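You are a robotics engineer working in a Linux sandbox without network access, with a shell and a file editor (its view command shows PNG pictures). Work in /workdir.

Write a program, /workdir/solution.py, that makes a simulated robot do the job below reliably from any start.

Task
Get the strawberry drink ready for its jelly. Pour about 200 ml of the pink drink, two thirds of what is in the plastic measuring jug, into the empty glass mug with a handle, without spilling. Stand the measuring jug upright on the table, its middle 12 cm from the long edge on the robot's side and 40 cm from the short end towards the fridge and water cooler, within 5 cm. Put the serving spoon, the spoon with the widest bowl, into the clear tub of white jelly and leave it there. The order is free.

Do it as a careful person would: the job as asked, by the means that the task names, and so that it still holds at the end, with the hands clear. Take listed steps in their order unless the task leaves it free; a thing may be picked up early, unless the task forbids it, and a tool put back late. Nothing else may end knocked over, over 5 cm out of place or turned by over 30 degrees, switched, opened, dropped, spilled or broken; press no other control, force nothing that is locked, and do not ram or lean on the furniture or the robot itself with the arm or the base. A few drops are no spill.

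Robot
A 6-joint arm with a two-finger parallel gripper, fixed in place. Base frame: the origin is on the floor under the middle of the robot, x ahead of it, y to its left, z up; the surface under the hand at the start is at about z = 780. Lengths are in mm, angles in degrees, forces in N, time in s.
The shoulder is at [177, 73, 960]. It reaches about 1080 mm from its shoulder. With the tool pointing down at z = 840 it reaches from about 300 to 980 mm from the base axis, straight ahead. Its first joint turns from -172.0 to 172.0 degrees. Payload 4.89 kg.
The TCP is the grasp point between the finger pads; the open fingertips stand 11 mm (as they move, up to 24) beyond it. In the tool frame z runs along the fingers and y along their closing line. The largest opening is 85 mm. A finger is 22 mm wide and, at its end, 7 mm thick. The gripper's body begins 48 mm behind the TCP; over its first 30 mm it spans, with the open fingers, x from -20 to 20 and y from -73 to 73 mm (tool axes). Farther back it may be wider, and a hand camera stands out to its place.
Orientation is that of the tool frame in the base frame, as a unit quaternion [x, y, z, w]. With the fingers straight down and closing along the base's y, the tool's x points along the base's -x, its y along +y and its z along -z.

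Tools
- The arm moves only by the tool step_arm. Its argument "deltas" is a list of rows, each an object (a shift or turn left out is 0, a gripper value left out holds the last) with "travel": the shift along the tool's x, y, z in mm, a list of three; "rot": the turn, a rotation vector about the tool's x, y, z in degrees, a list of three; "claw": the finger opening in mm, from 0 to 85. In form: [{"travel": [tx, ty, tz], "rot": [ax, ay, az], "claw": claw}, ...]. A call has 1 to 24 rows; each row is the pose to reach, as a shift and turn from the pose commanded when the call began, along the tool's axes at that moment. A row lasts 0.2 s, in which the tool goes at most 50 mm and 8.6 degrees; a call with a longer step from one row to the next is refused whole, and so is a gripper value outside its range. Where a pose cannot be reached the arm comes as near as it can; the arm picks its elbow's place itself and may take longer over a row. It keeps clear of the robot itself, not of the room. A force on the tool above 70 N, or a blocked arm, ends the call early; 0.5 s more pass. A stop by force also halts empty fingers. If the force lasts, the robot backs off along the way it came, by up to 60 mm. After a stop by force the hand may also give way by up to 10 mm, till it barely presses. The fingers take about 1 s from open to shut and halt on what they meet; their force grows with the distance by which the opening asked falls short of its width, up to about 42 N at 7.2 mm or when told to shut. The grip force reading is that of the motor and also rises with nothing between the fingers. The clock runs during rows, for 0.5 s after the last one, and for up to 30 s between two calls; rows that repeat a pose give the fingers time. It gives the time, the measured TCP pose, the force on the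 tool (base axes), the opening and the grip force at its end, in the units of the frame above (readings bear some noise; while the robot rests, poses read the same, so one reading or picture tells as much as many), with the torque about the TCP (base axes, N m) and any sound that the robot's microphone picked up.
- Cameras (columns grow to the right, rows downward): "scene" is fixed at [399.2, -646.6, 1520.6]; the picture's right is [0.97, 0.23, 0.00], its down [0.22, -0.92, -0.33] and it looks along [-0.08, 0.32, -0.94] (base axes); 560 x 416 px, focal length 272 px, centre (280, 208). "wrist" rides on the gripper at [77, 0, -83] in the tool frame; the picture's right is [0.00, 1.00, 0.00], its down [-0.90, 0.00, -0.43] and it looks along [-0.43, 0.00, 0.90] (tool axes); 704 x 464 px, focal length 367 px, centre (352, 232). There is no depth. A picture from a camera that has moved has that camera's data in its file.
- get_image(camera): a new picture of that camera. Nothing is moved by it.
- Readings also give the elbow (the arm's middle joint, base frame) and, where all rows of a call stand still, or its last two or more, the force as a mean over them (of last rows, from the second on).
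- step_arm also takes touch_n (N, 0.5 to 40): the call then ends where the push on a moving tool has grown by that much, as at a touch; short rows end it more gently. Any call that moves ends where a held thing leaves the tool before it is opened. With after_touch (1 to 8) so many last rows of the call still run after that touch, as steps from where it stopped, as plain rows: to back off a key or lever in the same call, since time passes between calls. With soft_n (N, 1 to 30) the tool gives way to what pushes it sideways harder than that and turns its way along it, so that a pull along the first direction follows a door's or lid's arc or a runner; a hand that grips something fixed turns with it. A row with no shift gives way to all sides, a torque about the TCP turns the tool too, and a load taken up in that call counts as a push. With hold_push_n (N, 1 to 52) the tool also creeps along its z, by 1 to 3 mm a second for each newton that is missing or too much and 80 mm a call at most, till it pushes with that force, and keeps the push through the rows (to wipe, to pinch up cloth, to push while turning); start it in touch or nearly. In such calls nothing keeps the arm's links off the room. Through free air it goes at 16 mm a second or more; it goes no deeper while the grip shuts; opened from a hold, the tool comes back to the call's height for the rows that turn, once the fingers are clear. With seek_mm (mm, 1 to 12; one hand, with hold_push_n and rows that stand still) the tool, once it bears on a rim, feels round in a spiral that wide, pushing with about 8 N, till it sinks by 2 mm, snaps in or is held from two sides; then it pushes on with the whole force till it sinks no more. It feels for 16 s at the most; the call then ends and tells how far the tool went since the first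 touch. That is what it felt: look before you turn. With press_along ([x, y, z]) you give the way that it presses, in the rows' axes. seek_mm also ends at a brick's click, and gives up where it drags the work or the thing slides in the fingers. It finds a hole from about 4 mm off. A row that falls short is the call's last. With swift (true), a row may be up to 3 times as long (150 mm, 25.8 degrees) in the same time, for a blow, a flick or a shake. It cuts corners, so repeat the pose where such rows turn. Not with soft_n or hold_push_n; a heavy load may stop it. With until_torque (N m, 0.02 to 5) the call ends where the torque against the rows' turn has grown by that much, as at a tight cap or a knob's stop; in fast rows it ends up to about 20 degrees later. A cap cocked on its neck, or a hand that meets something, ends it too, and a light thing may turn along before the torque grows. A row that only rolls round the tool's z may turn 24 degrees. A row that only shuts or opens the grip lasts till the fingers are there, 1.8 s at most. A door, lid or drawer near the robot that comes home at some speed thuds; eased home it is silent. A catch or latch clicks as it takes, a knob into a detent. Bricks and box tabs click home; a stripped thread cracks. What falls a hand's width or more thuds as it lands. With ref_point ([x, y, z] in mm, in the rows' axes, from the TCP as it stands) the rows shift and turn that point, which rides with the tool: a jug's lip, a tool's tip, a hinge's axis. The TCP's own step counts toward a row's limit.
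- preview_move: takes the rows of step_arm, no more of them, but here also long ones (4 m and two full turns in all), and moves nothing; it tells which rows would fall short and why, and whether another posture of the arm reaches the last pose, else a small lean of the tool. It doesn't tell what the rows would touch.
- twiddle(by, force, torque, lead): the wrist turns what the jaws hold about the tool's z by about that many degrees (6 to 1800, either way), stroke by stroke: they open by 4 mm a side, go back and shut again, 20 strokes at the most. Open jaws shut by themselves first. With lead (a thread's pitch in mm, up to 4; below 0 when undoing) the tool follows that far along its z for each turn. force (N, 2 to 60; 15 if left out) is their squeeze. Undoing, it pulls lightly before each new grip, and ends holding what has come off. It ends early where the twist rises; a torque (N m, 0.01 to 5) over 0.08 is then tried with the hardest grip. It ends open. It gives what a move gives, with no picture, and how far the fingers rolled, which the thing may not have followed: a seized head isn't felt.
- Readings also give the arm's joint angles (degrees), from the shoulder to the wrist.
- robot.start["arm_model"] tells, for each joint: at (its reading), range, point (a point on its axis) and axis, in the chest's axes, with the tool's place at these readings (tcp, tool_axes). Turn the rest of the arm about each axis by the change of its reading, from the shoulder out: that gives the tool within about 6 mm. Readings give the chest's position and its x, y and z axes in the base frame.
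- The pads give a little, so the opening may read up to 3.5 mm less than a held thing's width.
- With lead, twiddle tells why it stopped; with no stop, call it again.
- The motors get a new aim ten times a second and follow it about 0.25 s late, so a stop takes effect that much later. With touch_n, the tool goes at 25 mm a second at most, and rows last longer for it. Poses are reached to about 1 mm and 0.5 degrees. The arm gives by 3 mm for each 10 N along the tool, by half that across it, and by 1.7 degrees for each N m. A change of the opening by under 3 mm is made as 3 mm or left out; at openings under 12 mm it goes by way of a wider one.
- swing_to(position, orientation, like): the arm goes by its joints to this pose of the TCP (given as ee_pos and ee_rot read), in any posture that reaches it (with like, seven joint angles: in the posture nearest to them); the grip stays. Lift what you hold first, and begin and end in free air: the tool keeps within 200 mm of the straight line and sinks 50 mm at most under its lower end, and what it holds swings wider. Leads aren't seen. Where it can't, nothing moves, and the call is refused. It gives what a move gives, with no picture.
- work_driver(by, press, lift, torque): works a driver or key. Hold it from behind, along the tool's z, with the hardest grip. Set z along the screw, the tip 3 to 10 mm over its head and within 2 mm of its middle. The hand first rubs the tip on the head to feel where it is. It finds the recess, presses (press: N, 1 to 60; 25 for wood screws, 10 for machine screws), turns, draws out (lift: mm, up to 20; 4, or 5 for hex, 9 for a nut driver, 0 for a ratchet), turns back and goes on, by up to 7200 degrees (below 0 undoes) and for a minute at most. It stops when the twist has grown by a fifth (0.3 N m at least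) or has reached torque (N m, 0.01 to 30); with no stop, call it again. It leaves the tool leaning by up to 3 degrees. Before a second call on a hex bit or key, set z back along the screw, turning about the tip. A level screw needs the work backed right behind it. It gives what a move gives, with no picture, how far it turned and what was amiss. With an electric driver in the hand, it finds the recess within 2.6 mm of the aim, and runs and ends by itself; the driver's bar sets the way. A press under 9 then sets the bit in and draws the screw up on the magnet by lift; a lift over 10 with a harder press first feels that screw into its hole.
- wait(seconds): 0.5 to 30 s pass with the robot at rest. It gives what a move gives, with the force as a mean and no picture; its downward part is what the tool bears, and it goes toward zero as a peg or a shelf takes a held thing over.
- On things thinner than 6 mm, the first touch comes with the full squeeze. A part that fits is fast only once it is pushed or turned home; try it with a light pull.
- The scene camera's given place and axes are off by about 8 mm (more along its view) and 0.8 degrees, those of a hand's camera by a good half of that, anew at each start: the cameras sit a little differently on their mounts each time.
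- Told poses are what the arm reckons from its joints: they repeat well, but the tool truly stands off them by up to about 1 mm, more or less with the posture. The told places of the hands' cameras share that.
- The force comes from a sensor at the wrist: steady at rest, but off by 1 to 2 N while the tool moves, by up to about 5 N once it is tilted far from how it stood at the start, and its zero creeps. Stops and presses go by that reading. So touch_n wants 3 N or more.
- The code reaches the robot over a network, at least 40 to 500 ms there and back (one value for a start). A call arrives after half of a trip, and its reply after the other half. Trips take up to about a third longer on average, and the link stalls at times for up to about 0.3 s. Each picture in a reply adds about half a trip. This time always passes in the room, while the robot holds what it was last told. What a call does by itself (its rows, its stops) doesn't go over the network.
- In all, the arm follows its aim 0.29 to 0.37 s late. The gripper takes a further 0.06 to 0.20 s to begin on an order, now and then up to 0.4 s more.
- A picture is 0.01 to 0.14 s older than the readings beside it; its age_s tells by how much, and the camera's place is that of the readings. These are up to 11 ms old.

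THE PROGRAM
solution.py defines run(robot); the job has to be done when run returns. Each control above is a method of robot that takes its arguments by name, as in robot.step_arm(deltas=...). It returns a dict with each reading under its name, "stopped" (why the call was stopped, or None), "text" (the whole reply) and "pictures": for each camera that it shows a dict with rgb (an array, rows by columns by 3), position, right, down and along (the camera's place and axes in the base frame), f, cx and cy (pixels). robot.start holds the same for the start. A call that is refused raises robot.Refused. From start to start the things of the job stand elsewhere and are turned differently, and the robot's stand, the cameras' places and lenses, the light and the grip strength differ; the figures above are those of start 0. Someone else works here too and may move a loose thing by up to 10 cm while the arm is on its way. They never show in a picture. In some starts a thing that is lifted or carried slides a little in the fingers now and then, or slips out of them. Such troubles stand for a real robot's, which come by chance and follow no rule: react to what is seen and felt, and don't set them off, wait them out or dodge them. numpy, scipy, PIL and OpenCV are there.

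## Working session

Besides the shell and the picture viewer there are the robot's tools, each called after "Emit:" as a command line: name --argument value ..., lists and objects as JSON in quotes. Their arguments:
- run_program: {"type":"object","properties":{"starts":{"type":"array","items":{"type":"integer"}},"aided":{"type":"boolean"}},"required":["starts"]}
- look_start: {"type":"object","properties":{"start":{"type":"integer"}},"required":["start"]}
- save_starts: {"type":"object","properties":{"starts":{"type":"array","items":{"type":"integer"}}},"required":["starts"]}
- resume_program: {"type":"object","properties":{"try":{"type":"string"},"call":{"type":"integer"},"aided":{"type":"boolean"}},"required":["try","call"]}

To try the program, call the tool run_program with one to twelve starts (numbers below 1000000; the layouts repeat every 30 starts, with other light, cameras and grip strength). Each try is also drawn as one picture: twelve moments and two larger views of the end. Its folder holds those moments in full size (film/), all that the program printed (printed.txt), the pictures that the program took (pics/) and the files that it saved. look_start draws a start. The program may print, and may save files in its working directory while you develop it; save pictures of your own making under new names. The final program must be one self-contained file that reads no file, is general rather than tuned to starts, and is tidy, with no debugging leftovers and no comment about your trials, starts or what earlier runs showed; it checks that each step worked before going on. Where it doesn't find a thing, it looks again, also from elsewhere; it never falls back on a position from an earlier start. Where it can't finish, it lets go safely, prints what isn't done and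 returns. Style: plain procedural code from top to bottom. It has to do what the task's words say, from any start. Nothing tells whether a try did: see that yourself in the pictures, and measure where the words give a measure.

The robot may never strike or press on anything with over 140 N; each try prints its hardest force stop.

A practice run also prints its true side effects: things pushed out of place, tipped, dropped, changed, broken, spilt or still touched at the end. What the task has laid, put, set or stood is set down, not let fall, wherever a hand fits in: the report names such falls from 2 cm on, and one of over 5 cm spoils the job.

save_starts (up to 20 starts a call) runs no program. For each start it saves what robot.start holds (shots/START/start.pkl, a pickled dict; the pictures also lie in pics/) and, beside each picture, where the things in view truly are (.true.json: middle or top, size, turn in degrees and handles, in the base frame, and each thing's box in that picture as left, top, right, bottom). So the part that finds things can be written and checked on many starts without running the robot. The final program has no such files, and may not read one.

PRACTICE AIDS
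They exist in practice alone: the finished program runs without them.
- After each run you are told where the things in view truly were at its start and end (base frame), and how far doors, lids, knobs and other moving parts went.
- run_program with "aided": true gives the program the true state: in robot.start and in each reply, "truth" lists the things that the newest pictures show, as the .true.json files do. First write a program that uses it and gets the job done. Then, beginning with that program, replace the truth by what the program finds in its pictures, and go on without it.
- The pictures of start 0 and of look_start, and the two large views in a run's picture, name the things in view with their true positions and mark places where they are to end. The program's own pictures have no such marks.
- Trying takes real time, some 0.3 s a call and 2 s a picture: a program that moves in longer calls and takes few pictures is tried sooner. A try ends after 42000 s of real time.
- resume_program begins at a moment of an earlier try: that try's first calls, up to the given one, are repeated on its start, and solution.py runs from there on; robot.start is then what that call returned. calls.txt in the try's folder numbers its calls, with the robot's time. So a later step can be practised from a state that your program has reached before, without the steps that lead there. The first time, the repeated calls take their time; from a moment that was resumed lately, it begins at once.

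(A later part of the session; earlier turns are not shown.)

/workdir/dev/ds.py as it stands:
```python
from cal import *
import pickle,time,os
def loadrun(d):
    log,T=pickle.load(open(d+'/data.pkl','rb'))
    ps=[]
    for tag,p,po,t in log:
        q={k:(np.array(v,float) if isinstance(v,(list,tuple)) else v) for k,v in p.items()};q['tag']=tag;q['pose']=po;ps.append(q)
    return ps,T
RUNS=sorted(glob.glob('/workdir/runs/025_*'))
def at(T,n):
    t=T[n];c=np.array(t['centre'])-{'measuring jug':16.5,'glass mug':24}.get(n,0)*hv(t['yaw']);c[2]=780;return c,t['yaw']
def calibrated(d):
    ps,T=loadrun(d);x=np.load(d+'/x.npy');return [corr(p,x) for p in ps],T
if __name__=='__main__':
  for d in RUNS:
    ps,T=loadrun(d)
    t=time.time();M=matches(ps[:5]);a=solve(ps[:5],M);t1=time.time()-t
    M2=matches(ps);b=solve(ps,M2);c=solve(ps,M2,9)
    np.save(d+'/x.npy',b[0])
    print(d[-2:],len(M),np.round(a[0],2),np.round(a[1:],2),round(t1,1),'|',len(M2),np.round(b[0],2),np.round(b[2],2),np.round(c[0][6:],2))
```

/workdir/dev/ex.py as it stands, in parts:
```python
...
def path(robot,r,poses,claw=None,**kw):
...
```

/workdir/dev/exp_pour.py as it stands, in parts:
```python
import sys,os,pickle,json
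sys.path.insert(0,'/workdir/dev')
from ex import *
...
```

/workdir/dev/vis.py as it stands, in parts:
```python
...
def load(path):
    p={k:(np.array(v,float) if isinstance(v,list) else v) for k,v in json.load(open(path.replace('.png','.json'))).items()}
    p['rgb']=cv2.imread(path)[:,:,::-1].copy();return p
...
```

View /workdir/view/a.png

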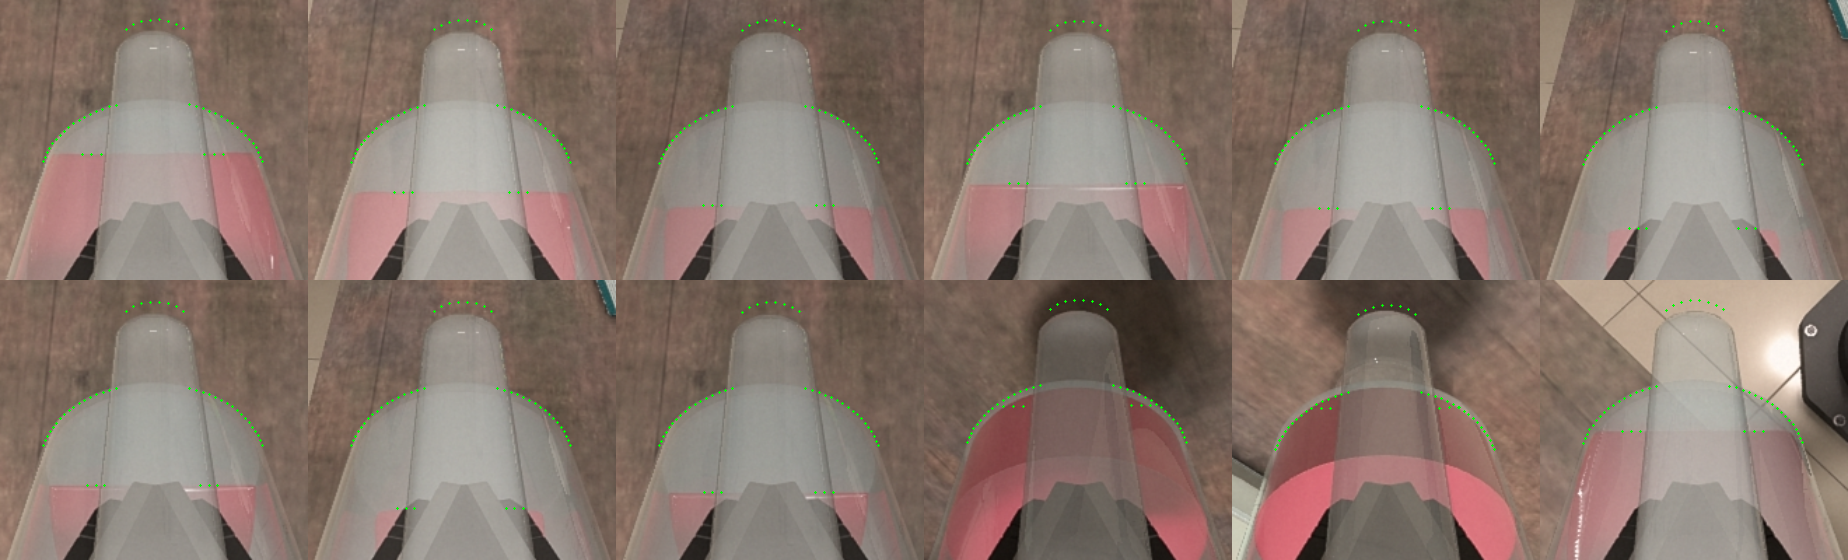

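Create /workdir/solution.py:
```python
"""Put the serving spoon into the jelly, pour the drink into the mug and stand the jug at its place.

Everything is found in the hand camera's pictures by its outline. A place is (x, y, yaw) on the
table, a pose is (position, rotation matrix) of the tool. Units are mm, degrees and ml.
"""
import itertools

import cv2
import numpy as np
from scipy.fft import fft2, ifft2
from scipy.optimize import least_squares, minimize
from scipy.spatial.transform import Rotation

UP = np.array([0., 0., 1.])
DOWNWARD = np.diag([1., -1., -1.])
TABLE = 780.

# The arm: where its first two axes meet, its links and its joint ranges.
PIVOT = np.array([60., 0., 960.])
UPPER_ARM, FOREARM, WRIST_SIDE, WRIST_OUT, HAND = 425., 392., 134., 100., 242.
JOINT_LOW = np.array([-170, -95, 2, -66, -170, -175])
JOINT_HIGH = np.array([170, 112, 164, 273, 170, 175])
CAMERA_AT, CAMERA_ALONG = np.array([77., 0., -83.]), np.array([-.43, 0., .903])
FINGER_IN_PICTURE = np.array([(-150, 464), (0, 400), (90, 370), (180, 280), (255, 275), (255, 360), (225, 464)])
FREE_HEIGHT = TABLE + 250

# The jug, in its own frame (x towards the handle). The fingers hook through the handle.
JUG_GRIP = np.array([72.5, 0., 102.])
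JUG_GRIP_LEAN = 15
JUG_LIP = np.array([-70., 0., 145.])
JUG_FLOOR = 3.
JUG_CARRY = 155.
MUG_HEIGHT = 132.
GAUGE_TILT = 52
FLOW_LEAD = 4.

# The spoon, in its own frame (x towards the bowl), and how it leans from the jelly onto the tub's rim.
SPOON_GRIP = np.array([15., 0., 27.])
SPOON_BOWL = np.array([93., 0., 0.])
SPOON_SLOPE = 12.5
BOWL_IN_TUB = np.array([55., 0., 20.])

# The job.
POUR_ML, POUR_SHARE = 200., 2 / 3
FROM_LONG_EDGE, FROM_SHORT_END, PLACE_TOLERANCE = 120., 400., 50.

state = {}


class Halt(Exception):
    """A step did not go as it should."""


# ---------------------------------------------------------------- geometry

def yawed(degrees):
    return Rotation.from_euler('z', degrees, degrees=True).as_matrix()


def pitched(degrees):
    return Rotation.from_euler('y', degrees, degrees=True).as_matrix()


def heading(degrees):
    return yawed(degrees)[:, 0]


def bearing(point):
    """The direction in which the robot sees a point."""
    return np.degrees(np.arctan2(point[1] - PIVOT[1], point[0] - PIVOT[0]))


def foot(place):
    return np.array([place[0], place[1], TABLE])


def distance(a, b):
    return float(np.hypot(a[0] - b[0], a[1] - b[1]))


def wrapped(degrees):
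    return (degrees + 180) % 360 - 180


def joints(position, rotation):
    """The six joint angles for a pose, with the elbow up; None where it is out of reach."""
    tool = rotation[:, 2]
    wrist = position - HAND * tool - PIVOT
    radius = np.hypot(wrist[0], wrist[1])
    if radius <= WRIST_SIDE:
        return None
    first = np.arctan2(wrist[1], wrist[0]) - np.arcsin(WRIST_SIDE / radius)
    ahead, side = yawed(np.degrees(first)).T[:2]
    pitch = np.arctan2(-tool @ ahead, -tool[2])
    out = ahead * np.cos(pitch) - UP * np.sin(pitch)
    far, high = (wrist - WRIST_OUT * out) @ ahead, (wrist - WRIST_OUT * out)[2]
    bend = (far ** 2 + high ** 2 - UPPER_ARM ** 2 - FOREARM ** 2) / (2 * UPPER_ARM * FOREARM)
    if abs(bend) > 1:
        return None
    elbow = np.arccos(bend)
    shoulder = np.arctan2(far, high) - np.arctan2(FOREARM * np.sin(elbow), UPPER_ARM + FOREARM * bend)
    roll = np.arctan2(rotation[:, 0] @ np.cross(out, tool), -rotation[:, 0] @ out)
    return np.degrees([first, shoulder, elbow, shoulder + elbow - pitch, np.arccos(tool @ side), roll])


def leeway(*poses):
    """How many degrees the joints stay off their limits at these poses; below 0 if one is out of reach."""
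    angles = [joints(*pose) for pose in poses]
    if any(q is None for q in angles):
        return -1.
    return min(np.minimum(q - JOINT_LOW, JOINT_HIGH - q).min() for q in angles)


def backed(pose, by):
    return pose[0] - by * pose[1][:, 2], pose[1]


def raised(pose, by):
    return pose[0] + by * UP, pose[1]


def leaned(pose, wanted=12):
    """The pose, leaning away from the robot by as little as it takes to reach it with ease."""
    outward = yawed(bearing(pose[0]))
    for lean in range(0, 36, 3):
        rotation = outward @ pitched(-lean) @ outward.T @ pose[1]
        angles = joints(pose[0], rotation)
        if angles is not None and angles[2] > JOINT_LOW[2] + wanted:
            break
    return pose[0], rotation


# ---------------------------------------------------------------- moving

def tool_pose():
    return np.array(state['reply']['ee_pos'], float), Rotation.from_quat(state['reply']['ee_rot']).as_matrix()


def opening():
    return state['reply']['gripper_width']


def follow(robot, poses, **options):
    """Go through poses, one to a row. Tells whether a touch that was asked for ended the move."""
    for first in range(0, len(poses), 24):
        position, rotation = tool_pose()
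        rows = [{'travel': (rotation.T @ (p - position)).tolist(),
                 'rot': Rotation.from_matrix(rotation.T @ r).as_rotvec(degrees=True).tolist()}
                for p, r in poses[first:first + 24]]
        state['reply'] = robot.step_arm(deltas=rows, **options)
        stopped = state['reply']['stopped']
        if stopped and options and 'as much as was asked' in stopped:
            return True
        if stopped:
            raise Halt(stopped)
    return False


def glide(robot, pose, step=45., turn=8.):
    """Go straight to a pose, easing in and out, and turn the way round that the last joint allows."""
    position, rotation = tool_pose()
    now, then = state['reply']['joint angles'], joints(*pose)
    if then is None:
        raise Halt('a pose is out of reach')
    between = pose[1] @ rotation.T
    spin = np.degrees(np.arctan2(between[1, 0] - between[0, 1], between[0, 0] + between[1, 1]))
    spin += 360 * round(((then[0] - now[0]) - (then[5] - now[-1]) - spin) / 360)
    tilt = Rotation.from_matrix(yawed(-spin) @ between).as_rotvec()
    rows = 1.35 * max(np.linalg.norm(pose[0] - position) / step,
                      np.hypot(spin, np.degrees(np.linalg.norm(tilt))) / turn)
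    legs = int(rows / 24) + 1
    ramp = np.linspace(0, 1, int(rows / legs) + 2)[1:]
    ramp = ramp - np.sin(2 * np.pi * ramp) / (6 * np.pi)
    for leg in range(legs):
        follow(robot, [(position + s * (pose[0] - position),
                        yawed(s * spin) @ Rotation.from_rotvec(s * tilt).as_matrix() @ rotation)
                       for s in (leg + ramp) / legs])


def rise(robot, height=FREE_HEIGHT, step=30.):
    pose = tool_pose()
    if pose[0][2] < height - 3:
        glide(robot, leaned(raised(pose, height - pose[0][2])), step)


def grip(robot, width):
    state['reply'] = robot.step_arm(deltas=[{'claw': width}])


def lower_to_touch(robot, height, force):
    """Go down till what is held bears on something. Tells whether it did above that tool height."""
    pose = tool_pose()
    depth = pose[0][2] - height
    return follow(robot, [raised(pose, -d) for d in np.linspace(0, depth, int(abs(depth) / 3) + 2)[1:]], touch_n=force)


# ---------------------------------------------------------------- pictures

def project(view, points):
    rays = points - view['position']
    depth = np.maximum(rays @ view['along'], 1e-3)
    return np.stack([view['cx'] - .5 + view['f'] * (rays @ view['right']) / depth,
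                     view['cy'] - .5 + view['f'] * (rays @ view['down']) / depth], -1)


def onto_table(view, pixels):
    rays = view['along'] + ((pixels[:, :1] - view['cx'] + .5) * view['right']
                            + (pixels[:, 1:] - view['cy'] + .5) * view['down']) / view['f']
    return view['position'] + rays * (TABLE - view['position'][2]) / rays[:, 2:]


def sample(image, pixels):
    where = pixels.astype(np.float32).reshape(-1, pixels.shape[-2], 2)
    return cv2.remap(image, where, None, cv2.INTER_LINEAR).reshape(pixels.shape[:-1] + image.shape[2:])


def grid(centre, half, step, height):
    steps = np.arange(-half, half, step)
    x, y = np.meshgrid(centre[0] + steps, centre[1] + steps)
    return np.dstack([x, y, np.full_like(x, height)])


def corrected(view, error):
    """The view with the camera shifted and turned on its mount."""
    axes = Rotation.from_matrix(np.column_stack([view['right'], view['down'], view['along']])).as_matrix()
    right, down, along = (axes @ Rotation.from_rotvec(error[3:], degrees=True).as_matrix()).T
    return dict(view, position=view['position'] + axes @ error[:3], right=right, down=down, along=along)


def prepared(picture, width):
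    """A picture with its edges (direction as a double angle, and strength) and what the fingers leave free."""
    view = {key: np.array(picture[key], float) for key in ('position', 'right', 'down', 'along', 'f', 'cx', 'cy')}
    free = np.ones(picture['rgb'].shape[:2], np.float32)
    finger = FINGER_IN_PICTURE + [int(1.4 * (85 - width)), 0]
    for corners in (finger, finger * [-1, 1] + [free.shape[1] + 6, 0]):
        cv2.fillPoly(free, [corners], 0)
    light = cv2.GaussianBlur(np.log(picture['rgb'].astype(np.float32) + 20), (0, 0), .7)
    gy, gx = np.gradient(light, axis=(0, 1))
    tensor = cv2.GaussianBlur(np.dstack([(gy * gy - gx * gx).sum(2), (-2 * gx * gy).sum(2),
                                         (gx * gx + gy * gy).sum(2)]), (0, 0), 1.)
    edges = tensor[..., :2] / (tensor[..., 2:] + 3 * np.median(tensor[..., 2][free > 0]) + 1e-9)
    return dict(view, light=light, free=free, edges=edges.astype(np.float32))


def snap(robot):
    picture = robot.get_image(camera='wrist')['pictures']['wrist']
    return corrected(prepared(picture, opening()), state['mount'])


def look(robot, target, far, roll):
    """Take a picture of a point from above, from that far and with the hand rolled by so much."""
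    for lean in range(0, 41, 5):
        rotation = yawed(bearing(target)) @ pitched(-lean) @ yawed(180 + roll) @ DOWNWARD
        pose = target - rotation @ (CAMERA_AT + far * CAMERA_ALONG), rotation
        if leeway(pose) > 15:
            break
    rise(robot)
    glide(robot, pose)
    return snap(robot)


def grain_matches(views, step=1.5, half=14, reach=12):
    """Pairs of pixels in two views that show the same patch of the table's grain."""
    plane = grid(np.mean([view['position'] for view in views], 0), 650, step, TABLE)
    grains, usable = [], []
    for view in views:
        pixels = project(view, plane)
        flat = sample(view['light'].mean(2), pixels)
        grains.append(cv2.GaussianBlur(flat, (0, 0), .8) - cv2.GaussianBlur(flat, (0, 0), 4))
        rays = view['position'] - plane
        steep = (sample(view['free'], pixels) > .99) & (rays[..., 2] > .5 * np.linalg.norm(rays, axis=2))
        usable.append(cv2.erode(steep.astype(np.uint8), np.ones((2 * (half + reach) + 1,) * 2), borderValue=0))
    matches = []
    for i, j in itertools.combinations(range(len(views)), 2):
        for row, col in 24 * np.argwhere((usable[i] & usable[j])[::24, ::24]):
            patch, around = (grains[k][row - h:row + h + 1, col - h:col + h + 1]
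                             for k, h in ((i, half), (j, half + reach)))
            fit = cv2.matchTemplate(around, patch, cv2.TM_CCOEFF_NORMED)
            _, best, _, (u, v) = cv2.minMaxLoc(fit)
            if patch.std() > .05 or best < .7 or not 0 < min(u, v) <= max(u, v) < 2 * reach:
                continue
            fine = [(a - c) / (2 * (a - 2 * b + c) - 1e-9) for a, b, c in (fit[v, u - 1:u + 2], fit[v - 1:v + 2, u])]
            shift = step * np.array([u + fine[0] - reach, v + fine[1] - reach, 0])
            matches.append([i, j, *project(views[i], plane[row, col]), *project(views[j], plane[row, col] + shift)])
    return np.array(matches)


def mount_error(views):
    """How the camera sits off its told pose: the shift and turn with which the views agree on the table."""
    matches = grain_matches(views)
    if len(matches) < 30:
        return np.zeros(6)

    def misfit(error):
        gaps = np.zeros((len(matches), 3))
        for k, view in enumerate(views):
            view = corrected(view, error)
            first, second = matches[:, 0] == k, matches[:, 1] == k
            gaps[first] += onto_table(view, matches[first, 2:4])
            gaps[second] -= onto_table(view, matches[second, 4:6])
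        return gaps[:, :2].ravel()

    return least_squares(misfit, np.zeros(6), loss='cauchy').x


# ---------------------------------------------------------------- outlines

def arc(x, y, z, radius_x, radius_y, first, last):
    return [(x + radius_x * np.cos(a), y + radius_y * np.sin(a), z) for a in np.radians(np.linspace(first, last, 60))]


def tub_contour(z, radius):
    return ([(100 + radius, 0, z)] + arc(100, 64, z, radius, radius, 0, 90)
            + arc(-100, 64, z, radius, radius, 90, 180) + [(-100 - radius, 0, z)])


def outline(*lines):
    """Points every 3 mm along some lines and along their mirror images in y, with their directions."""
    points, ways = [], []
    for line in map(np.array, lines):
        run_up = np.r_[0, np.cumsum(np.linalg.norm(np.diff(line, axis=0), axis=1))]
        marks = np.linspace(0, run_up[-1], int(run_up[-1] / 3) + 2)
        even = np.column_stack([np.interp(marks, run_up, line[:, k]) for k in range(3)])
        for side in ([1, 1, 1], [1, -1, 1]):
            points.append((even[1:] + even[:-1]) / 2 * side)
            ways.append(np.diff(even, axis=0) / marks[1] * side)
    return np.vstack(points), np.vstack(ways)


SHAPES = {
    'jug': [outline(arc(0, 0, 144, 58.8, 58.8, 0, 135) + [(-55, 22.5, 144), (-67, 8.5, 144), (-70, 0, 144)],
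                    [(62, 10.5, 135), (86, 10.5, 135), (62, 10.5, 135)], [(96, 10.5, 120), (96, 10.5, 40)])],
    'mug': [outline(arc(0, 0, MUG_HEIGHT, 42.8, 42.8, 0, 180))],
    'tub': [outline(tub_contour(60, 24.5)), outline(tub_contour(19, 12.5))],
    'spoon': [outline(arc(93, 0, 20, 40.5, 28.5, 0, 170)),
              outline([(50, 4.5, 20), (35, 4.5, 21), (0, 4.5, 16), (-125, 8.5, 3), (-133, 0, 2)])],
}
SHAPES['leaning spoon'] = [((points - SPOON_BOWL) @ pitched(SPOON_SLOPE).T + BOWL_IN_TUB * UP,
                            ways @ pitched(SPOON_SLOPE).T) for points, ways in SHAPES['spoon']]
SYMMETRY = {'mug': 1, 'tub': 180}
SURE = {'jug': .42, 'mug': .33, 'tub': .55, 'spoon': .45, 'leaning spoon': .4}
CLOSE_UP = {'jug': (100, 320), 'mug': (100, 300), 'tub': (30, 400), 'spoon': (0, 380)}
HELD_JUG = outline(arc(0, 0, 1, 51.5, 51.5, 15, 70), arc(91.5, 0, 31.5, 6, 10, 0, 70))
JUG_INSIDE = np.mgrid[-59:60:2, -59:60:2, JUG_FLOOR + 1:145:2].reshape(3, -1).T
JUG_INSIDE = JUG_INSIDE[np.hypot(JUG_INSIDE[:, 0], JUG_INSIDE[:, 1]) < 49.6 + .055 * JUG_INSIDE[:, 2]]
CELL_ML = .008


def response(view, points, ways):
    """How well the picture's edges run along these directions at these points, and which points it shows."""
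    pixels = project(view, points)
    steps = project(view, points + ways) - pixels
    angle = 2 * np.arctan2(steps[..., 1], steps[..., 0])
    edges, free = sample(view['edges'], pixels), sample(view['free'], pixels)
    return free * (edges[..., 0] * np.cos(angle) + edges[..., 1] * np.sin(angle)), free


def support(views, points, ways):
    """The mean response along lines (the last axis of points), over the views that show them."""
    strength, seen = np.sum([np.mean(response(view, points, ways), axis=-1) for view in views], axis=0)
    return strength / np.maximum(seen, .8 * min(len(views), 2.5))


def match(views, name, place):
    turn = yawed(place[2]).T
    parts = [max(support(views, points @ turn + foot(place), ways @ turn), 1e-3) for points, ways in SHAPES[name]]
    return np.prod(parts) ** (1 / len(parts))


def refine(views, name, place):
    corners = place + np.vstack([np.zeros(3), np.diag([2, 2, 3])])
    fit = minimize(lambda p: -match(views, name, p), place, method='Nelder-Mead',
                   options={'initial_simplex': corners, 'xatol': .1, 'fatol': 1e-3})
    return -fit.fun, fit.x


def candidates(views, name, centre, radius, count=4, step=2.5):
    """The places near a centre where a thing's outline fits best, as (score, place), the best first."""
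    spectra = []
    for points, _ in SHAPES[name]:
        plane = grid(centre, 40 * np.ceil(radius / 40 + 4), step, TABLE + np.median(points[:, 2]))
        field, seen = 0, 0
        for view in views:
            straight, free = response(view, plane, heading(0))
            field, seen = field + np.dstack([straight, response(view, plane, heading(45))[0]]), seen + free
        field = cv2.GaussianBlur(field / np.maximum(seen, .8 * min(len(views), 2.5))[..., None], (0, 0), .8)
        spectra.append(fft2((field @ [1, 1j]).astype(np.complex64)))
    best, best_yaw = np.zeros(plane.shape[:2]), np.zeros(plane.shape[:2])
    for yaw in range(0, SYMMETRY.get(name, 360), 4):
        score = 1
        for (points, ways), spectrum in zip(SHAPES[name], spectra):
            cells = np.round(points @ yawed(yaw).T / step).astype(int)
            template = np.zeros_like(spectrum)
            np.add.at(template, (cells[:, 1], cells[:, 0]), (ways @ yawed(yaw).T @ [1, 1j, 0]) ** 2 / len(cells))
            score = score * np.maximum(ifft2(spectrum * fft2(template).conj()).real, 0)
        best_yaw[score > best] = yaw
        best = np.maximum(best, score)
    best[np.linalg.norm(plane[..., :2] - centre[:2], axis=2) > radius] = -1
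    found = []
    for _ in range(count):
        peak = np.unravel_index(best.argmax(), best.shape)
        found.append(refine(views, name, np.r_[plane[peak][:2], best_yaw[peak]]))
        best[np.linalg.norm(plane - plane[peak], axis=2) < 20] = -1
    return sorted(found, key=lambda item: -item[0])


def seen_near(views, name, centre, radius):
    score, place = candidates(views, name, centre, radius)[0]
    return place if score > SURE[name] and distance(place, centre) < radius + 5 else None


def pinkness(view, points):
    light = sample(view['light'], project(view, points))
    return light[..., 0] - light[..., 1]


# ---------------------------------------------------------------- finding

def survey(robot, roll):
    """Look over the table along an arc, calibrate the camera on its grain and keep the views."""
    stations = [(5 - 16 * k, roll * (-1) ** k) for k in range(7)]
    if bearing(tool_pose()[0]) < -43:
        stations.reverse()
    views = [look(robot, foot(PIVOT + 700 * heading(way)), 600, turn) for way, turn in stations]
    for _ in range(2):
        error = mount_error(views)
        state['mount'] = state['mount'] + error
        views = [corrected(view, error) for view in views]
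    state['survey'] = views


def table_corner(views):
    """The corner between the table's near edge and its left end, which is the fridge's end.

    Gives the corner, the direction along the table and the direction across it; or None.
    """
    middle = np.mean([bearing(view['position']) for view in views])
    offsets, best = np.arange(250, 700, 2.), (0, 0, 0)
    for way in middle + np.arange(-25, 25, .5):
        across, along = heading(way), heading(way - 90)
        lines = foot(PIVOT) + offsets[:, None, None] * across + np.linspace(-500, 500, 40)[:, None] * along
        score = support(views, lines, along)
        best = max(best, (score.max(), way, offsets[score.argmax()]))
    across, along = heading(best[1]), heading(best[1] - 90)
    corners = foot(PIVOT) + best[2] * across + np.arange(-1200, -300, 2.)[:, None] * along
    out = np.linspace(10, 200, 30)[:, None]
    end = support(views, corners[:, None] + out * across, across)
    edge = support(views, corners[:, None] + out * along, along)
    score = np.minimum(end, edge)
    state['debug'] = (best[0], score.max())
    return (corners[(end * score).argmax()], along, across) if min(best[0], score.max()) > .25 else None


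def jug_goal(robot):
    """Where the jug's middle is to end, as a place with the handle towards the near edge."""
    for roll in (40, -55, None):
        found = table_corner(state['survey'])
        if found is not None:
            corner, along, across = found
            spot = corner + FROM_SHORT_END * along + FROM_LONG_EDGE * across
            return np.r_[spot[:2], np.degrees(np.arctan2(-across[1], -across[0]))]
        if roll is not None:
            survey(robot, roll)
    return None


def close_up(robot, name, guess):
    """Look at a place from two sides. Gives the thing's place if it is there or near by."""
    height, far = CLOSE_UP[name]
    for _ in range(2):
        side = 1 if state['reply']['joint angles'][-1] < 0 else -1
        views = [look(robot, foot(guess) + height * UP, far, roll * side) for roll in (40, -40)]
        place = seen_near(views, name, guess, 140)
        if place is None or distance(place, guess) < 50:
            break
        guess = place
    return place


def find(robot, name):
    """A thing's place now: where it was last seen, or where a survey shows it, checked from close by."""
    place = close_up(robot, name, state[name]) if name in state else None
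    for roll in (None, 40, -55):
        if place is not None:
            break
        if roll is not None:
            survey(robot, roll)
        middle = foot(PIVOT + 600 * heading(-45))
        for score, guess in candidates(state['survey'], name, middle, 600, 6)[:2]:
            if place is None and score > .6 * SURE[name]:
                place = close_up(robot, name, guess)
    if place is None:
        raise LookupError(f'the {name} was not found')
    state[name] = place
    return place


def aim(robot, name, place, grasp_for):
    """Bring the open hand before a thing and look at it once more from there. Gives the grasp."""
    for _ in range(3):
        grasp = grasp_for(place)
        before = backed(grasp, 100)
        rise(robot)
        glide(robot, leaned(backed(grasp, (FREE_HEIGHT - grasp[0][2]) / -grasp[1][2, 2])))
        glide(robot, before, 30)
        now = seen_near([snap(robot)], name, place, 130)
        if now is None:
            break
        state[name] = now
        if distance(now, place) < 6 and abs(wrapped(now[2] - place[2])) < 5:
            return grasp_for(np.r_[(now[:2] + place[:2]) / 2, now[2] + wrapped(place[2] - now[2]) / 2])
        place = now
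    raise Halt(f'the {name} is not where it was')


def withdraw(robot, width):
    grip(robot, width)
    state['held'] = None
    glide(robot, backed(tool_pose(), 90), 20)
    rise(robot)
    grip(robot, 85)


# ---------------------------------------------------------------- the spoon

def spoon_grasp(place):
    """Fingers across the spoon's neck, with the camera on the robot's side and clear of the mug."""
    position = foot(place) + yawed(place[2]) @ SPOON_GRIP
    options = [leaned((position, yawed(place[2] + flip) @ DOWNWARD)) for flip in (0, 180)]
    options = [pose for pose in options if leeway(pose, backed(pose, 100)) > 3]
    if not options:
        raise LookupError('the spoon is out of reach')
    return min(options, key=lambda pose: abs(joints(*pose)[5])
               + 3 * max(0, 150 - distance(position + 90 * pose[1][:, 0], state['mug'])))


def spoon_drop(tub, in_hand):
    """The pose that lays the bowl on the jelly and the handle on the rim of a short side."""
    options = []
    for yaw in (tub[2], tub[2] + 180):
        nearer = -20 * (heading(yaw + 90) @ heading(bearing(tub))) * heading(yaw + 90)
        bowl, spoon = foot(tub) + yawed(yaw) @ BOWL_IN_TUB + nearer, yawed(yaw) @ pitched(SPOON_SLOPE)
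        position, rotation = bowl + spoon @ (SPOON_GRIP - SPOON_BOWL), spoon @ in_hand
        pose = position, leaned((position + 40 * UP, rotation))[1]
        if leeway(pose, raised(pose, 40)) > 3:
            lean = Rotation.from_matrix(pose[1] @ rotation.T).magnitude()
            options.append((np.degrees(lean) + abs(joints(*pose)[5]) / 30, pose))
    if not options:
        raise LookupError('the tub is out of reach')
    return min(options, key=lambda option: option[0])[1]


def spoon_is_in_tub(robot):
    views = [look(robot, foot(state['tub']) + 30 * UP, 400, roll) for roll in (35, -35)]
    tub = seen_near(views, 'tub', state['tub'], 140)
    spoon = None if tub is None else seen_near(views, 'leaning spoon', tub, 110)
    return spoon is not None and (np.abs((foot(spoon) - foot(tub)) @ yawed(tub[2]))[:2] < [100, 65]).all()


def put_spoon_in_tub(robot):
    grasp = aim(robot, 'spoon', find(robot, 'spoon'), spoon_grasp)
    in_hand = yawed(-state['spoon'][2]) @ grasp[1]
    grip(robot, 45)
    glide(robot, grasp, 15)
    grip(robot, 0)
    state['held'] = ('spoon', grasp)
    glide(robot, raised(grasp, 30), 10)
    if not 3 < opening() < 16:
        raise Halt('the fingers do not hold the spoon')
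    rise(robot)
    drop = spoon_drop(find(robot, 'tub'), in_hand)
    glide(robot, leaned(raised(drop, 170)))
    glide(robot, raised(drop, 25), 25)
    if opening() < 3:
        raise Halt('the spoon has left the fingers')
    lower_to_touch(robot, drop[0][2] - 8, 3)
    withdraw(robot, 32)
    return spoon_is_in_tub(robot)


# ---------------------------------------------------------------- the jug

def jug_pose(origin, yaw, tilt=0.):
    """The tool's pose for a jug whose foot is at origin."""
    jug = yawed(yaw) @ pitched(-tilt)
    return origin + jug @ JUG_GRIP, jug @ pitched(JUG_GRIP_LEAN) @ DOWNWARD


def jug_grasp(place):
    """The hook on the handle; a little askew where the last joint cannot turn that far."""
    for skew in (0, 2, -2, 4, -4, 6, -6, 8, -8):
        pose = jug_pose(foot(place) + 90 * (heading(place[2]) - heading(place[2] + skew)), place[2] + skew)
        if leeway(pose, backed(pose, 150), raised(pose, JUG_CARRY)) > .7:
            return pose
    raise LookupError('the jug is out of reach')


def pouring_pose(mug, yaw, tilt):
    """The lip over the mug's mouth, as low as the jug's wall and the mug's handle let it be."""
    above_rim = np.interp(tilt, [0, 30, 52, 64, 80], [168, 108, 42, 21, 18])
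    lip = foot(mug) + 8 * heading(yaw) + (MUG_HEIGHT + above_rim) * UP
    return jug_pose(lip - yawed(yaw) @ pitched(-tilt) @ JUG_LIP, yaw, tilt)


def jug_in_hand(view):
    """By how much the jug has tipped in the fingers, and its rotation and foot. Halts if it has slid."""
    position, rotation = tool_pose()
    fits = []
    for sag in np.arange(-9, 4, .1):
        jug = rotation @ DOWNWARD @ pitched(-JUG_GRIP_LEAN - sag)
        origin = position - jug @ JUG_GRIP
        score = response(dict(view, free=np.ones_like(view['free'])),
                         HELD_JUG[0] @ jug.T + origin, HELD_JUG[1] @ jug.T)[0].mean()
        fits.append((score, sag, jug, origin))
    score, sag, jug, origin = max(fits, key=lambda fit: fit[0])
    print(f'DEBUG hold {score:.2f} sag {sag:.1f} w {opening()} f {state["reply"]["grip_force"]}')
    if score < .3 or not 17 < opening() < 25:
        raise Halt('the jug has slid in the fingers')
    return sag, jug, origin


def gauge(robot):
    """The tilted jug's content, from where the drink's edge crosses its floor; and the jug's sag."""
    view = snap(robot)
    sag, jug, origin = jug_in_hand(view)
    marks = np.arange(-20, 46, .5)
    floor = np.array([[(x, y, JUG_FLOOR) for y in (-30, -26, -22, 22, 26, 30)] for x in marks])
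    pink = pinkness(view, floor @ jug.T + origin).mean(1)
    fall = pink[:-6] - pink[6:]
    if fall.max() < .025:
        raise Halt('the drink is not seen in the jug')
    level = jug[2] @ [marks[fall.argmax() + 3], 0, JUG_FLOOR]
    print(f'DEBUG gauge {CELL_ML * np.count_nonzero(JUG_INSIDE @ jug[2] < level):.0f} fall {fall.max():.3f}')
    return CELL_ML * np.count_nonzero(JUG_INSIDE @ jug[2] < level), sag


def tilt_that_keeps(content):
    tilts = np.arange(78, 49, -1)
    kept = [CELL_ML * np.count_nonzero((JUG_INSIDE - JUG_LIP) @ pitched(-tilt)[2] < 0) for tilt in tilts]
    return np.interp(content, kept, tilts)


def pick_up_jug(robot):
    grasp = aim(robot, 'jug', state['jug'], jug_grasp)
    grip(robot, 50)
    glide(robot, grasp, 20)
    grip(robot, 0)
    state['held'] = ('jug', grasp)
    glide(robot, raised(grasp, 30), 6)
    jug_in_hand(snap(robot))
    glide(robot, raised(grasp, JUG_CARRY), 12)
    state['held'] = ('carried jug', grasp)


def pouring_side(mug):
    """The handle's direction for pouring: one that the arm manages with ease and has little to turn for."""
    roll = state['reply']['joint angles'][-1]
    options = []
    for yaw in bearing(mug) + np.array([90, 105, -135, -150]):
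        poses = [pouring_pose(mug, yaw, tilt) for tilt in range(0, 85, 12)]
        if leeway(*poses) > 8:
            options.append((min(leeway(*poses), 30) - abs(joints(*poses[0])[5] - roll) / 10, yaw))
    if not options:
        raise LookupError('the mug is out of reach')
    return max(options)[1]


def pour(robot):
    """Pour till the jug holds what is to stay in it. Tells whether that was reached."""
    mug = state['mug']
    yaw = pouring_side(mug)
    inward = heading(yaw + 90) * -np.sign(heading(yaw + 90) @ heading(bearing(mug)))
    glide(robot, jug_pose(foot(mug) - 80 * heading(yaw) + 105 * inward + JUG_CARRY * UP, yaw), 30, 7)
    view = snap(robot)
    jug_in_hand(view)
    mug = seen_near([view], 'mug', mug, 12)
    if mug is None:
        raise Halt('the mug is not where it was')
    print('DEBUG mug', mug, state['mug'], match([view], 'mug', mug))
    mug = (mug + state['mug']) / 2
    glide(robot, pouring_pose(mug, yaw, 0), 30)
    state['tilted'] = (mug, yaw)
    follow(robot, [pouring_pose(mug, yaw, tilt) for tilt in GAUGE_TILT * np.sin(np.linspace(0, np.pi / 2, 23)[1:]) ** 2])
    content, sag = gauge(robot)
    keep = state.setdefault('keep', content - (POUR_ML + POUR_SHARE * content) / 2)
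    top = tilt_that_keeps(keep) + FLOW_LEAD - sag
    for _ in range(3):
        if content < keep + 14:
            break
        brim = max(tilt_that_keeps(content) - sag - 3, GAUGE_TILT)
        tilts = np.r_[np.arange(GAUGE_TILT, brim, 2.), np.arange(brim, top, 1.), np.full(10, top),
                      np.arange(top, GAUGE_TILT, -2.5), GAUGE_TILT]
        print('DEBUG pour to', top, len(tilts))
        follow(robot, [pouring_pose(mug, yaw, tilt) for tilt in tilts])
        content, sag = gauge(robot)
        top = min(top + .7 * (tilt_that_keeps(keep) - tilt_that_keeps(content)), 84)
    set_upright(robot)
    return content < keep + 30


def set_upright(robot):
    mug, yaw = state.pop('tilted')
    tool = tool_pose()[1][:, 2]
    now = JUG_GRIP_LEAN + np.degrees(np.arctan2(tool @ heading(yaw), -tool[2]))
    follow(robot, [pouring_pose(mug, yaw, tilt) for tilt in now * np.cos(np.linspace(0, np.pi / 2, 25)[1:]) ** 2])


def free_spot(goal):
    """The jug's place for that goal, moved off the mug as far as it has to be and may be."""
    spot = foot(goal) - 8 * heading(goal[2])
    away = spot - foot(state['mug'])
    shift = max(0, 170 - np.linalg.norm(away))
    if shift > PLACE_TOLERANCE + 5:
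        return None
    return np.r_[(spot + min(shift, PLACE_TOLERANCE - 15) * away / np.linalg.norm(away))[:2], goal[2]]


def set_down(robot, pose):
    """Lower what is held from above a pose till the table bears it, and let go."""
    if tool_pose()[0][2] > pose[0][2] + 45:
        glide(robot, (np.r_[pose[0][:2], tool_pose()[0][2]], pose[1]), 30, 7)
        glide(robot, raised(pose, 35), 15)
    for _ in range(2):
        if not lower_to_touch(robot, pose[0][2] - 6, 4) or tool_pose()[0][2] < pose[0][2] + 3:
            break
    withdraw(robot, 50)


def stand_jug(robot):
    spot = None if state['goal'] is None else free_spot(state['goal'])
    if spot is not None:
        state['jug'] = spot
    set_down(robot, state['held'][1] if spot is None else jug_grasp(spot))


def jug_is_at_goal():
    jug, goal = state['jug'], state['goal']
    return goal is not None and distance(foot(jug) + 8 * heading(jug[2]), goal) < PLACE_TOLERANCE - 10


def drink_is_in_mug(robot):
    view = look(robot, foot(state['mug']) + 60 * UP, 330, 0)
    rings = [foot(state['mug']) + np.array(arc(0, 0, z, radius, radius, 0, 360)) for z, radius in ((45, 20), (0, 110))]
    inside, around = (np.median(pinkness(view, ring)) for ring in rings)
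    print('DEBUG pink', inside, around)
    return inside > around + .15


def serve_drink(robot):
    if not state['poured']:
        find(robot, 'mug')
    find(robot, 'jug')
    if not (state['poured'] and jug_is_at_goal()):
        pick_up_jug(robot)
        state['poured'] = state['poured'] or pour(robot)
        stand_jug(robot)
        find(robot, 'jug')
    return state['poured'] and (state['goal'] is None or jug_is_at_goal())


# ---------------------------------------------------------------- the job

def let_go_safely(robot):
    """Stand what is still held on the table, and take the hand out of the way."""
    held = state['held']
    if held is None or opening() < 3:
        state.pop('tilted', None)
        withdraw(robot, 50) if tool_pose()[0][2] < FREE_HEIGHT - 80 else grip(robot, 85)
        state['held'] = None
    elif held[0] == 'carried jug':
        if 'tilted' in state:
            set_upright(robot)
        stand_jug(robot)
    else:
        if distance(tool_pose()[0], held[1][0]) > 20:
            rise(robot)
        set_down(robot, held[1])


def persist(robot, step, tries=4):
    """Do a step till it has checked out, letting go safely after each mishap."""
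    for _ in range(tries):
        try:
            if step(robot):
                return True
        except (Halt, LookupError, robot.Refused) as trouble:
            print(f'{step.__name__}: {trouble}')
            for _ in range(3):
                try:
                    let_go_safely(robot)
                    break
                except (Halt, LookupError, robot.Refused) as further:
                    print(f'while letting go: {further}')
            if isinstance(trouble, LookupError):
                break
    return False


def get_bearings(robot):
    survey(robot, -30)
    state['goal'] = jug_goal(robot)
    print('DEBUG goal', state['goal'], state['debug'], state['mount'])
    find(robot, 'mug')
    return True


def run(robot):
    state.clear()
    state.update(reply=robot.start, mount=np.zeros(6), held=None, goal=None, poured=False)
    persist(robot, get_bearings)
    spoon_done = 'mug' in state and persist(robot, put_spoon_in_tub)
    jug_done = 'mug' in state and persist(robot, serve_drink, 5)
    if not spoon_done:
        print('Not done: the serving spoon was not seen in the tub.')
    if not (state['poured'] and drink_is_in_mug(robot)):
        print('Not done: the drink is not in the mug.')
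    if not (jug_done and jug_is_at_goal()):
        print('Not done: the jug was not seen at its place.')
```

```text
Existing file was successfully overwritten at /workdir/solution.py
```

```bash
cd /workdir && cat > dev/evalper.py <<'E'
import sys;sys.path.insert(0,'/workdir/dev');sys.path.insert(0,'/workdir')
from ds import *
import solution as S
N={'jug':'measuring jug','mug':'glass mug','tub':'clear plastic tub','spoon':'serving spoon'}
for d in RUNS:
    ps,T=loadrun(d);vs=[dict(S.prepared(p,85),tag=p['tag']) for p in ps]
    x=np.zeros(6)
    for k in range(2):x=x+S.mount_error([S.corrected(v,x) for v in vs[:5]])
    vs=[S.corrected(v,x) for v in vs]
    t=time.time();f=S.table_corner(vs[:5]);g=np.array(T['table front strip']['top'])-360*hv(-135)
    print(d[-2:],'table',None if f is None else (f[0]+400*f[1]+120*f[2]-g)[:2].round(1),np.round(S.state['debug'],2),round(time.time()-t,1),(x-np.load(d+'/x.npy')).round(1))
    for n in N:
        c,y=at(T,N[n]);t=time.time()
        def rep(C):
            e=[np.linalg.norm(x[:2]-c[:2]) for s,x in C];i=next((k for k in range(len(e)) if e[k]<10),0);s,x=C[i];per_=180 if n=='tub' else 360
            o=max([s for k,(s,x) in enumerate(C) if e[k]>12],default=0)
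            return f"{'' if i==0 and e[i]<10 else 'BAD'}{s:.2f}/{o:.2f} {e[i]:.1f} {0 if n=='mug' else (x[2]-y+per_/2)%per_-per_/2:4.1f}"
        out=[rep(S.candidates(vs[:5],n,S.foot(S.PIVOT+600*hv(-45)),600,6))]
        V=[p for p in vs if p['tag']==n]
        for W in [V]+([vs[-1:]] if n=='jug' else [])+([V[:1]] if n=='mug' else []):
            out.append(rep(S.candidates(W,n,c+[30,-40,0],140)))
        print(d[-2:],n.ljust(5),' | '.join(out))
E
python3 dev/evalper.py | sort -k2,2 -s
```

```text
30 jug   0.74/0.25 1.8  0.3 | 0.76/0.19 2.5 -0.2 | 0.78/0.24 0.7  0.0
31 jug   0.64/0.24 1.1  0.5 | 0.74/0.18 1.1  0.5 | 0.72/0.19 2.1  0.5
32 jug   0.39/0.25 2.7  1.5 | 0.65/0.16 1.7 -0.3 | 0.72/0.16 1.8  0.2
33 jug   0.46/0.17 1.8 -0.1 | 0.64/0.21 0.8  0.4 | 0.73/0.32 0.3  0.1
35 jug   0.69/0.33 2.4 -1.6 | 0.65/0.19 1.3 -0.4 | 0.81/0.16 2.4 -0.8
37 jug   0.40/0.25 2.8 -1.2 | 0.62/0.24 2.0  0.2 | 0.76/0.22 2.5 -0.4
38 jug   0.67/0.26 0.6 -0.3 | 0.66/0.21 0.4 -0.6 | 0.78/0.25 0.5 -0.3
40 jug   0.68/0.19 2.2 -0.9 | 0.63/0.24 2.2  0.2 | 0.70/0.26 0.6 -0.0
42 jug   0.65/0.23 2.2  0.1 | 0.75/0.15 2.4  0.4 | 0.41/0.33 0.8 156.1
45 jug   0.64/0.24 0.2  0.7 | 0.64/0.21 0.5 -0.3 | 0.73/0.25 2.2  0.6
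47 jug   0.72/0.23 2.9 -0.4 | 0.61/0.20 2.7  0.3 | 0.75/0.19 2.9  0.4
49 jug   0.60/0.15 0.5  0.2 | 0.74/0.27 1.3 -0.4 | 0.72/0.24 2.9 -0.5
30 mug   0.54/0.31 0.5  0.0 | 0.56/0.24 1.0  0.0 | 0.54/0.38 0.9  0.0
31 mug   0.64/0.32 1.6  0.0 | 0.63/0.22 3.2  0.0 | 0.62/0.25 3.8  0.0
32 mug   0.40/0.32 4.2  0.0 | 0.50/0.16 3.6  0.0 | 0.52/0.27 2.4  0.0
33 mug   0.40/0.31 1.7  0.0 | 0.52/0.24 1.4  0.0 | 0.48/0.37 1.5  0.0
35 mug   0.40/0.36 3.7  0.0 | 0.56/0.21 2.5  0.0 | 0.52/0.34 3.5  0.0
37 mug   0.41/0.35 4.0  0.0 | 0.48/0.16 3.6  0.0 | 0.52/0.22 4.1  0.0
38 mug   0.52/0.41 1.8  0.0 | 0.57/0.22 1.3  0.0 | 0.55/0.45 1.4  0.0
40 mug   0.50/0.31 2.6  0.0 | 0.57/0.24 2.1  0.0 | 0.61/0.31 2.8  0.0
42 mug   0.48/0.36 2.2  0.0 | 0.51/0.18 1.3  0.0 | 0.52/0.36 1.4  0.0
45 mug   0.51/0.40 2.2  0.0 | 0.55/0.25 2.6  0.0 | 0.57/0.38 2.7  0.0
47 mug   0.44/0.35 2.0  0.0 | 0.46/0.17 3.1  0.0 | 0.51/0.23 3.2  0.0
49 mug   0.50/0.41 3.1  0.0 | 0.53/0.22 2.5  0.0 | 0.56/0.28 2.8  0.0
30 spoon 0.57/0.42 1.6 -0.1 | 0.73/0.45 2.0  0.1
31 spoon 0.66/0.34 0.3  0.1 | 0.72/0.36 0.7 -0.4
32 spoon 0.61/0.39 1.6  0.1 | 0.75/0.43 2.0  0.5
33 spoon 0.55/0.40 1.7  0.5 | 0.72/0.43 1.0  0.8
35 spoon BAD0.35/0.41 4.1 -0.1 | 0.71/0.39 2.6 -0.8
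37 spoon 0.43/0.37 4.8  2.2 | 0.64/0.33 0.3 -0.4
38 spoon 0.50/0.46 2.3  0.2 | 0.76/0.46 2.6 -0.1
40 spoon BAD0.44/0.44 758.2 41.3 | 0.82/0.27 1.3  0.7
42 spoon 0.56/0.38 1.3  0.1 | 0.75/0.49 1.8  0.3
45 spoon 0.67/0.42 1.5 -0.3 | 0.71/0.60 3.3 -0.5
47 spoon BAD0.43/0.43 739.7 149.3 | 0.71/0.38 0.2  0.0
49 spoon 0.55/0.40 2.3 -0.2 | 0.68/0.41 3.7 -0.2
30 table [-7.4  2.1] [0.83 0.44] 0.3 [-0.   0.2 -0.2  0.   0.   0. ]
31 table [-3.4  2.1] [0.71 0.38] 0.5 [ 0.4  1.3 -0.2  0.1 -0.  -0. ]
32 table [-2.6  2.2] [0.82 0.42] 0.5 [-0.3  0.3 -0.2  0.   0.   0. ]
33 table [-2.7  3.4] [0.77 0.41] 0.5 [ 0.   0.4  0.1  0.   0.  -0. ]
35 table [-3.6  3.8] [0.77 0.41] 0.4 [-0.1 -0.  -0.   0.  -0.   0. ]
37 table [-3.7 -0.6] [0.78 0.33] 0.3 [ 0.2 -0.   0.1 -0.  -0.  -0. ]
38 table [-4.1  3.1] [0.83 0.42] 0.4 [-0.1 -0.   0.  -0.   0.   0. ]
40 table [-4.1  3.6] [0.79 0.39] 0.3 [ 0.6  0.4  0.3  0.1 -0.1 -0. ]
42 table [-6.3  3.3] [0.76 0.42] 0.3 [-0.   0.4  0.   0.   0.  -0. ]
45 table [-6.7  4.4] [0.82 0.35] 0.5 [ 0.5 -0.3  0.2 -0.  -0.1  0. ]
47 table [-2.6  1.3] [0.76 0.31] 0.4 [-0.1 -0.  -0.2 -0.   0.   0. ]
49 table [-2.6  1.2] [0.78 0.36] 0.5 [-0.5 -0.1 -0.7 -0.   0.1  0. ]
30 tub   0.80/0.39 2.5 -0.5 | 0.89/0.64 2.5 -0.4
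31 tub   0.82/0.49 0.8 -0.3 | 0.88/0.51 0.9  0.0
32 tub   0.80/0.52 3.0  0.5 | 0.87/0.64 0.9  0.4
33 tub   0.83/0.45 0.7 -0.4 | 0.84/0.49 0.8 -0.4
35 tub   0.79/0.43 1.1  0.4 | 0.83/0.50 1.1  0.3
37 tub   0.81/0.45 0.8 -0.6 | 0.83/0.48 0.9 -0.5
38 tub   0.64/0.46 1.6  0.2 | 0.82/0.54 1.8 -0.1
40 tub   0.84/0.54 0.9 -0.4 | 0.89/0.64 1.6 -0.4
42 tub   0.81/0.48 2.3 -0.3 | 0.79/0.52 1.0 -0.0
45 tub   0.80/0.50 3.0  0.0 | 0.84/0.49 3.6 -0.3
47 tub   0.76/0.48 2.1 -0.3 | 0.80/0.51 0.8 -0.6
49 tub   0.82/0.42 4.4  0.3 | 0.88/0.65 2.6  0.1
```

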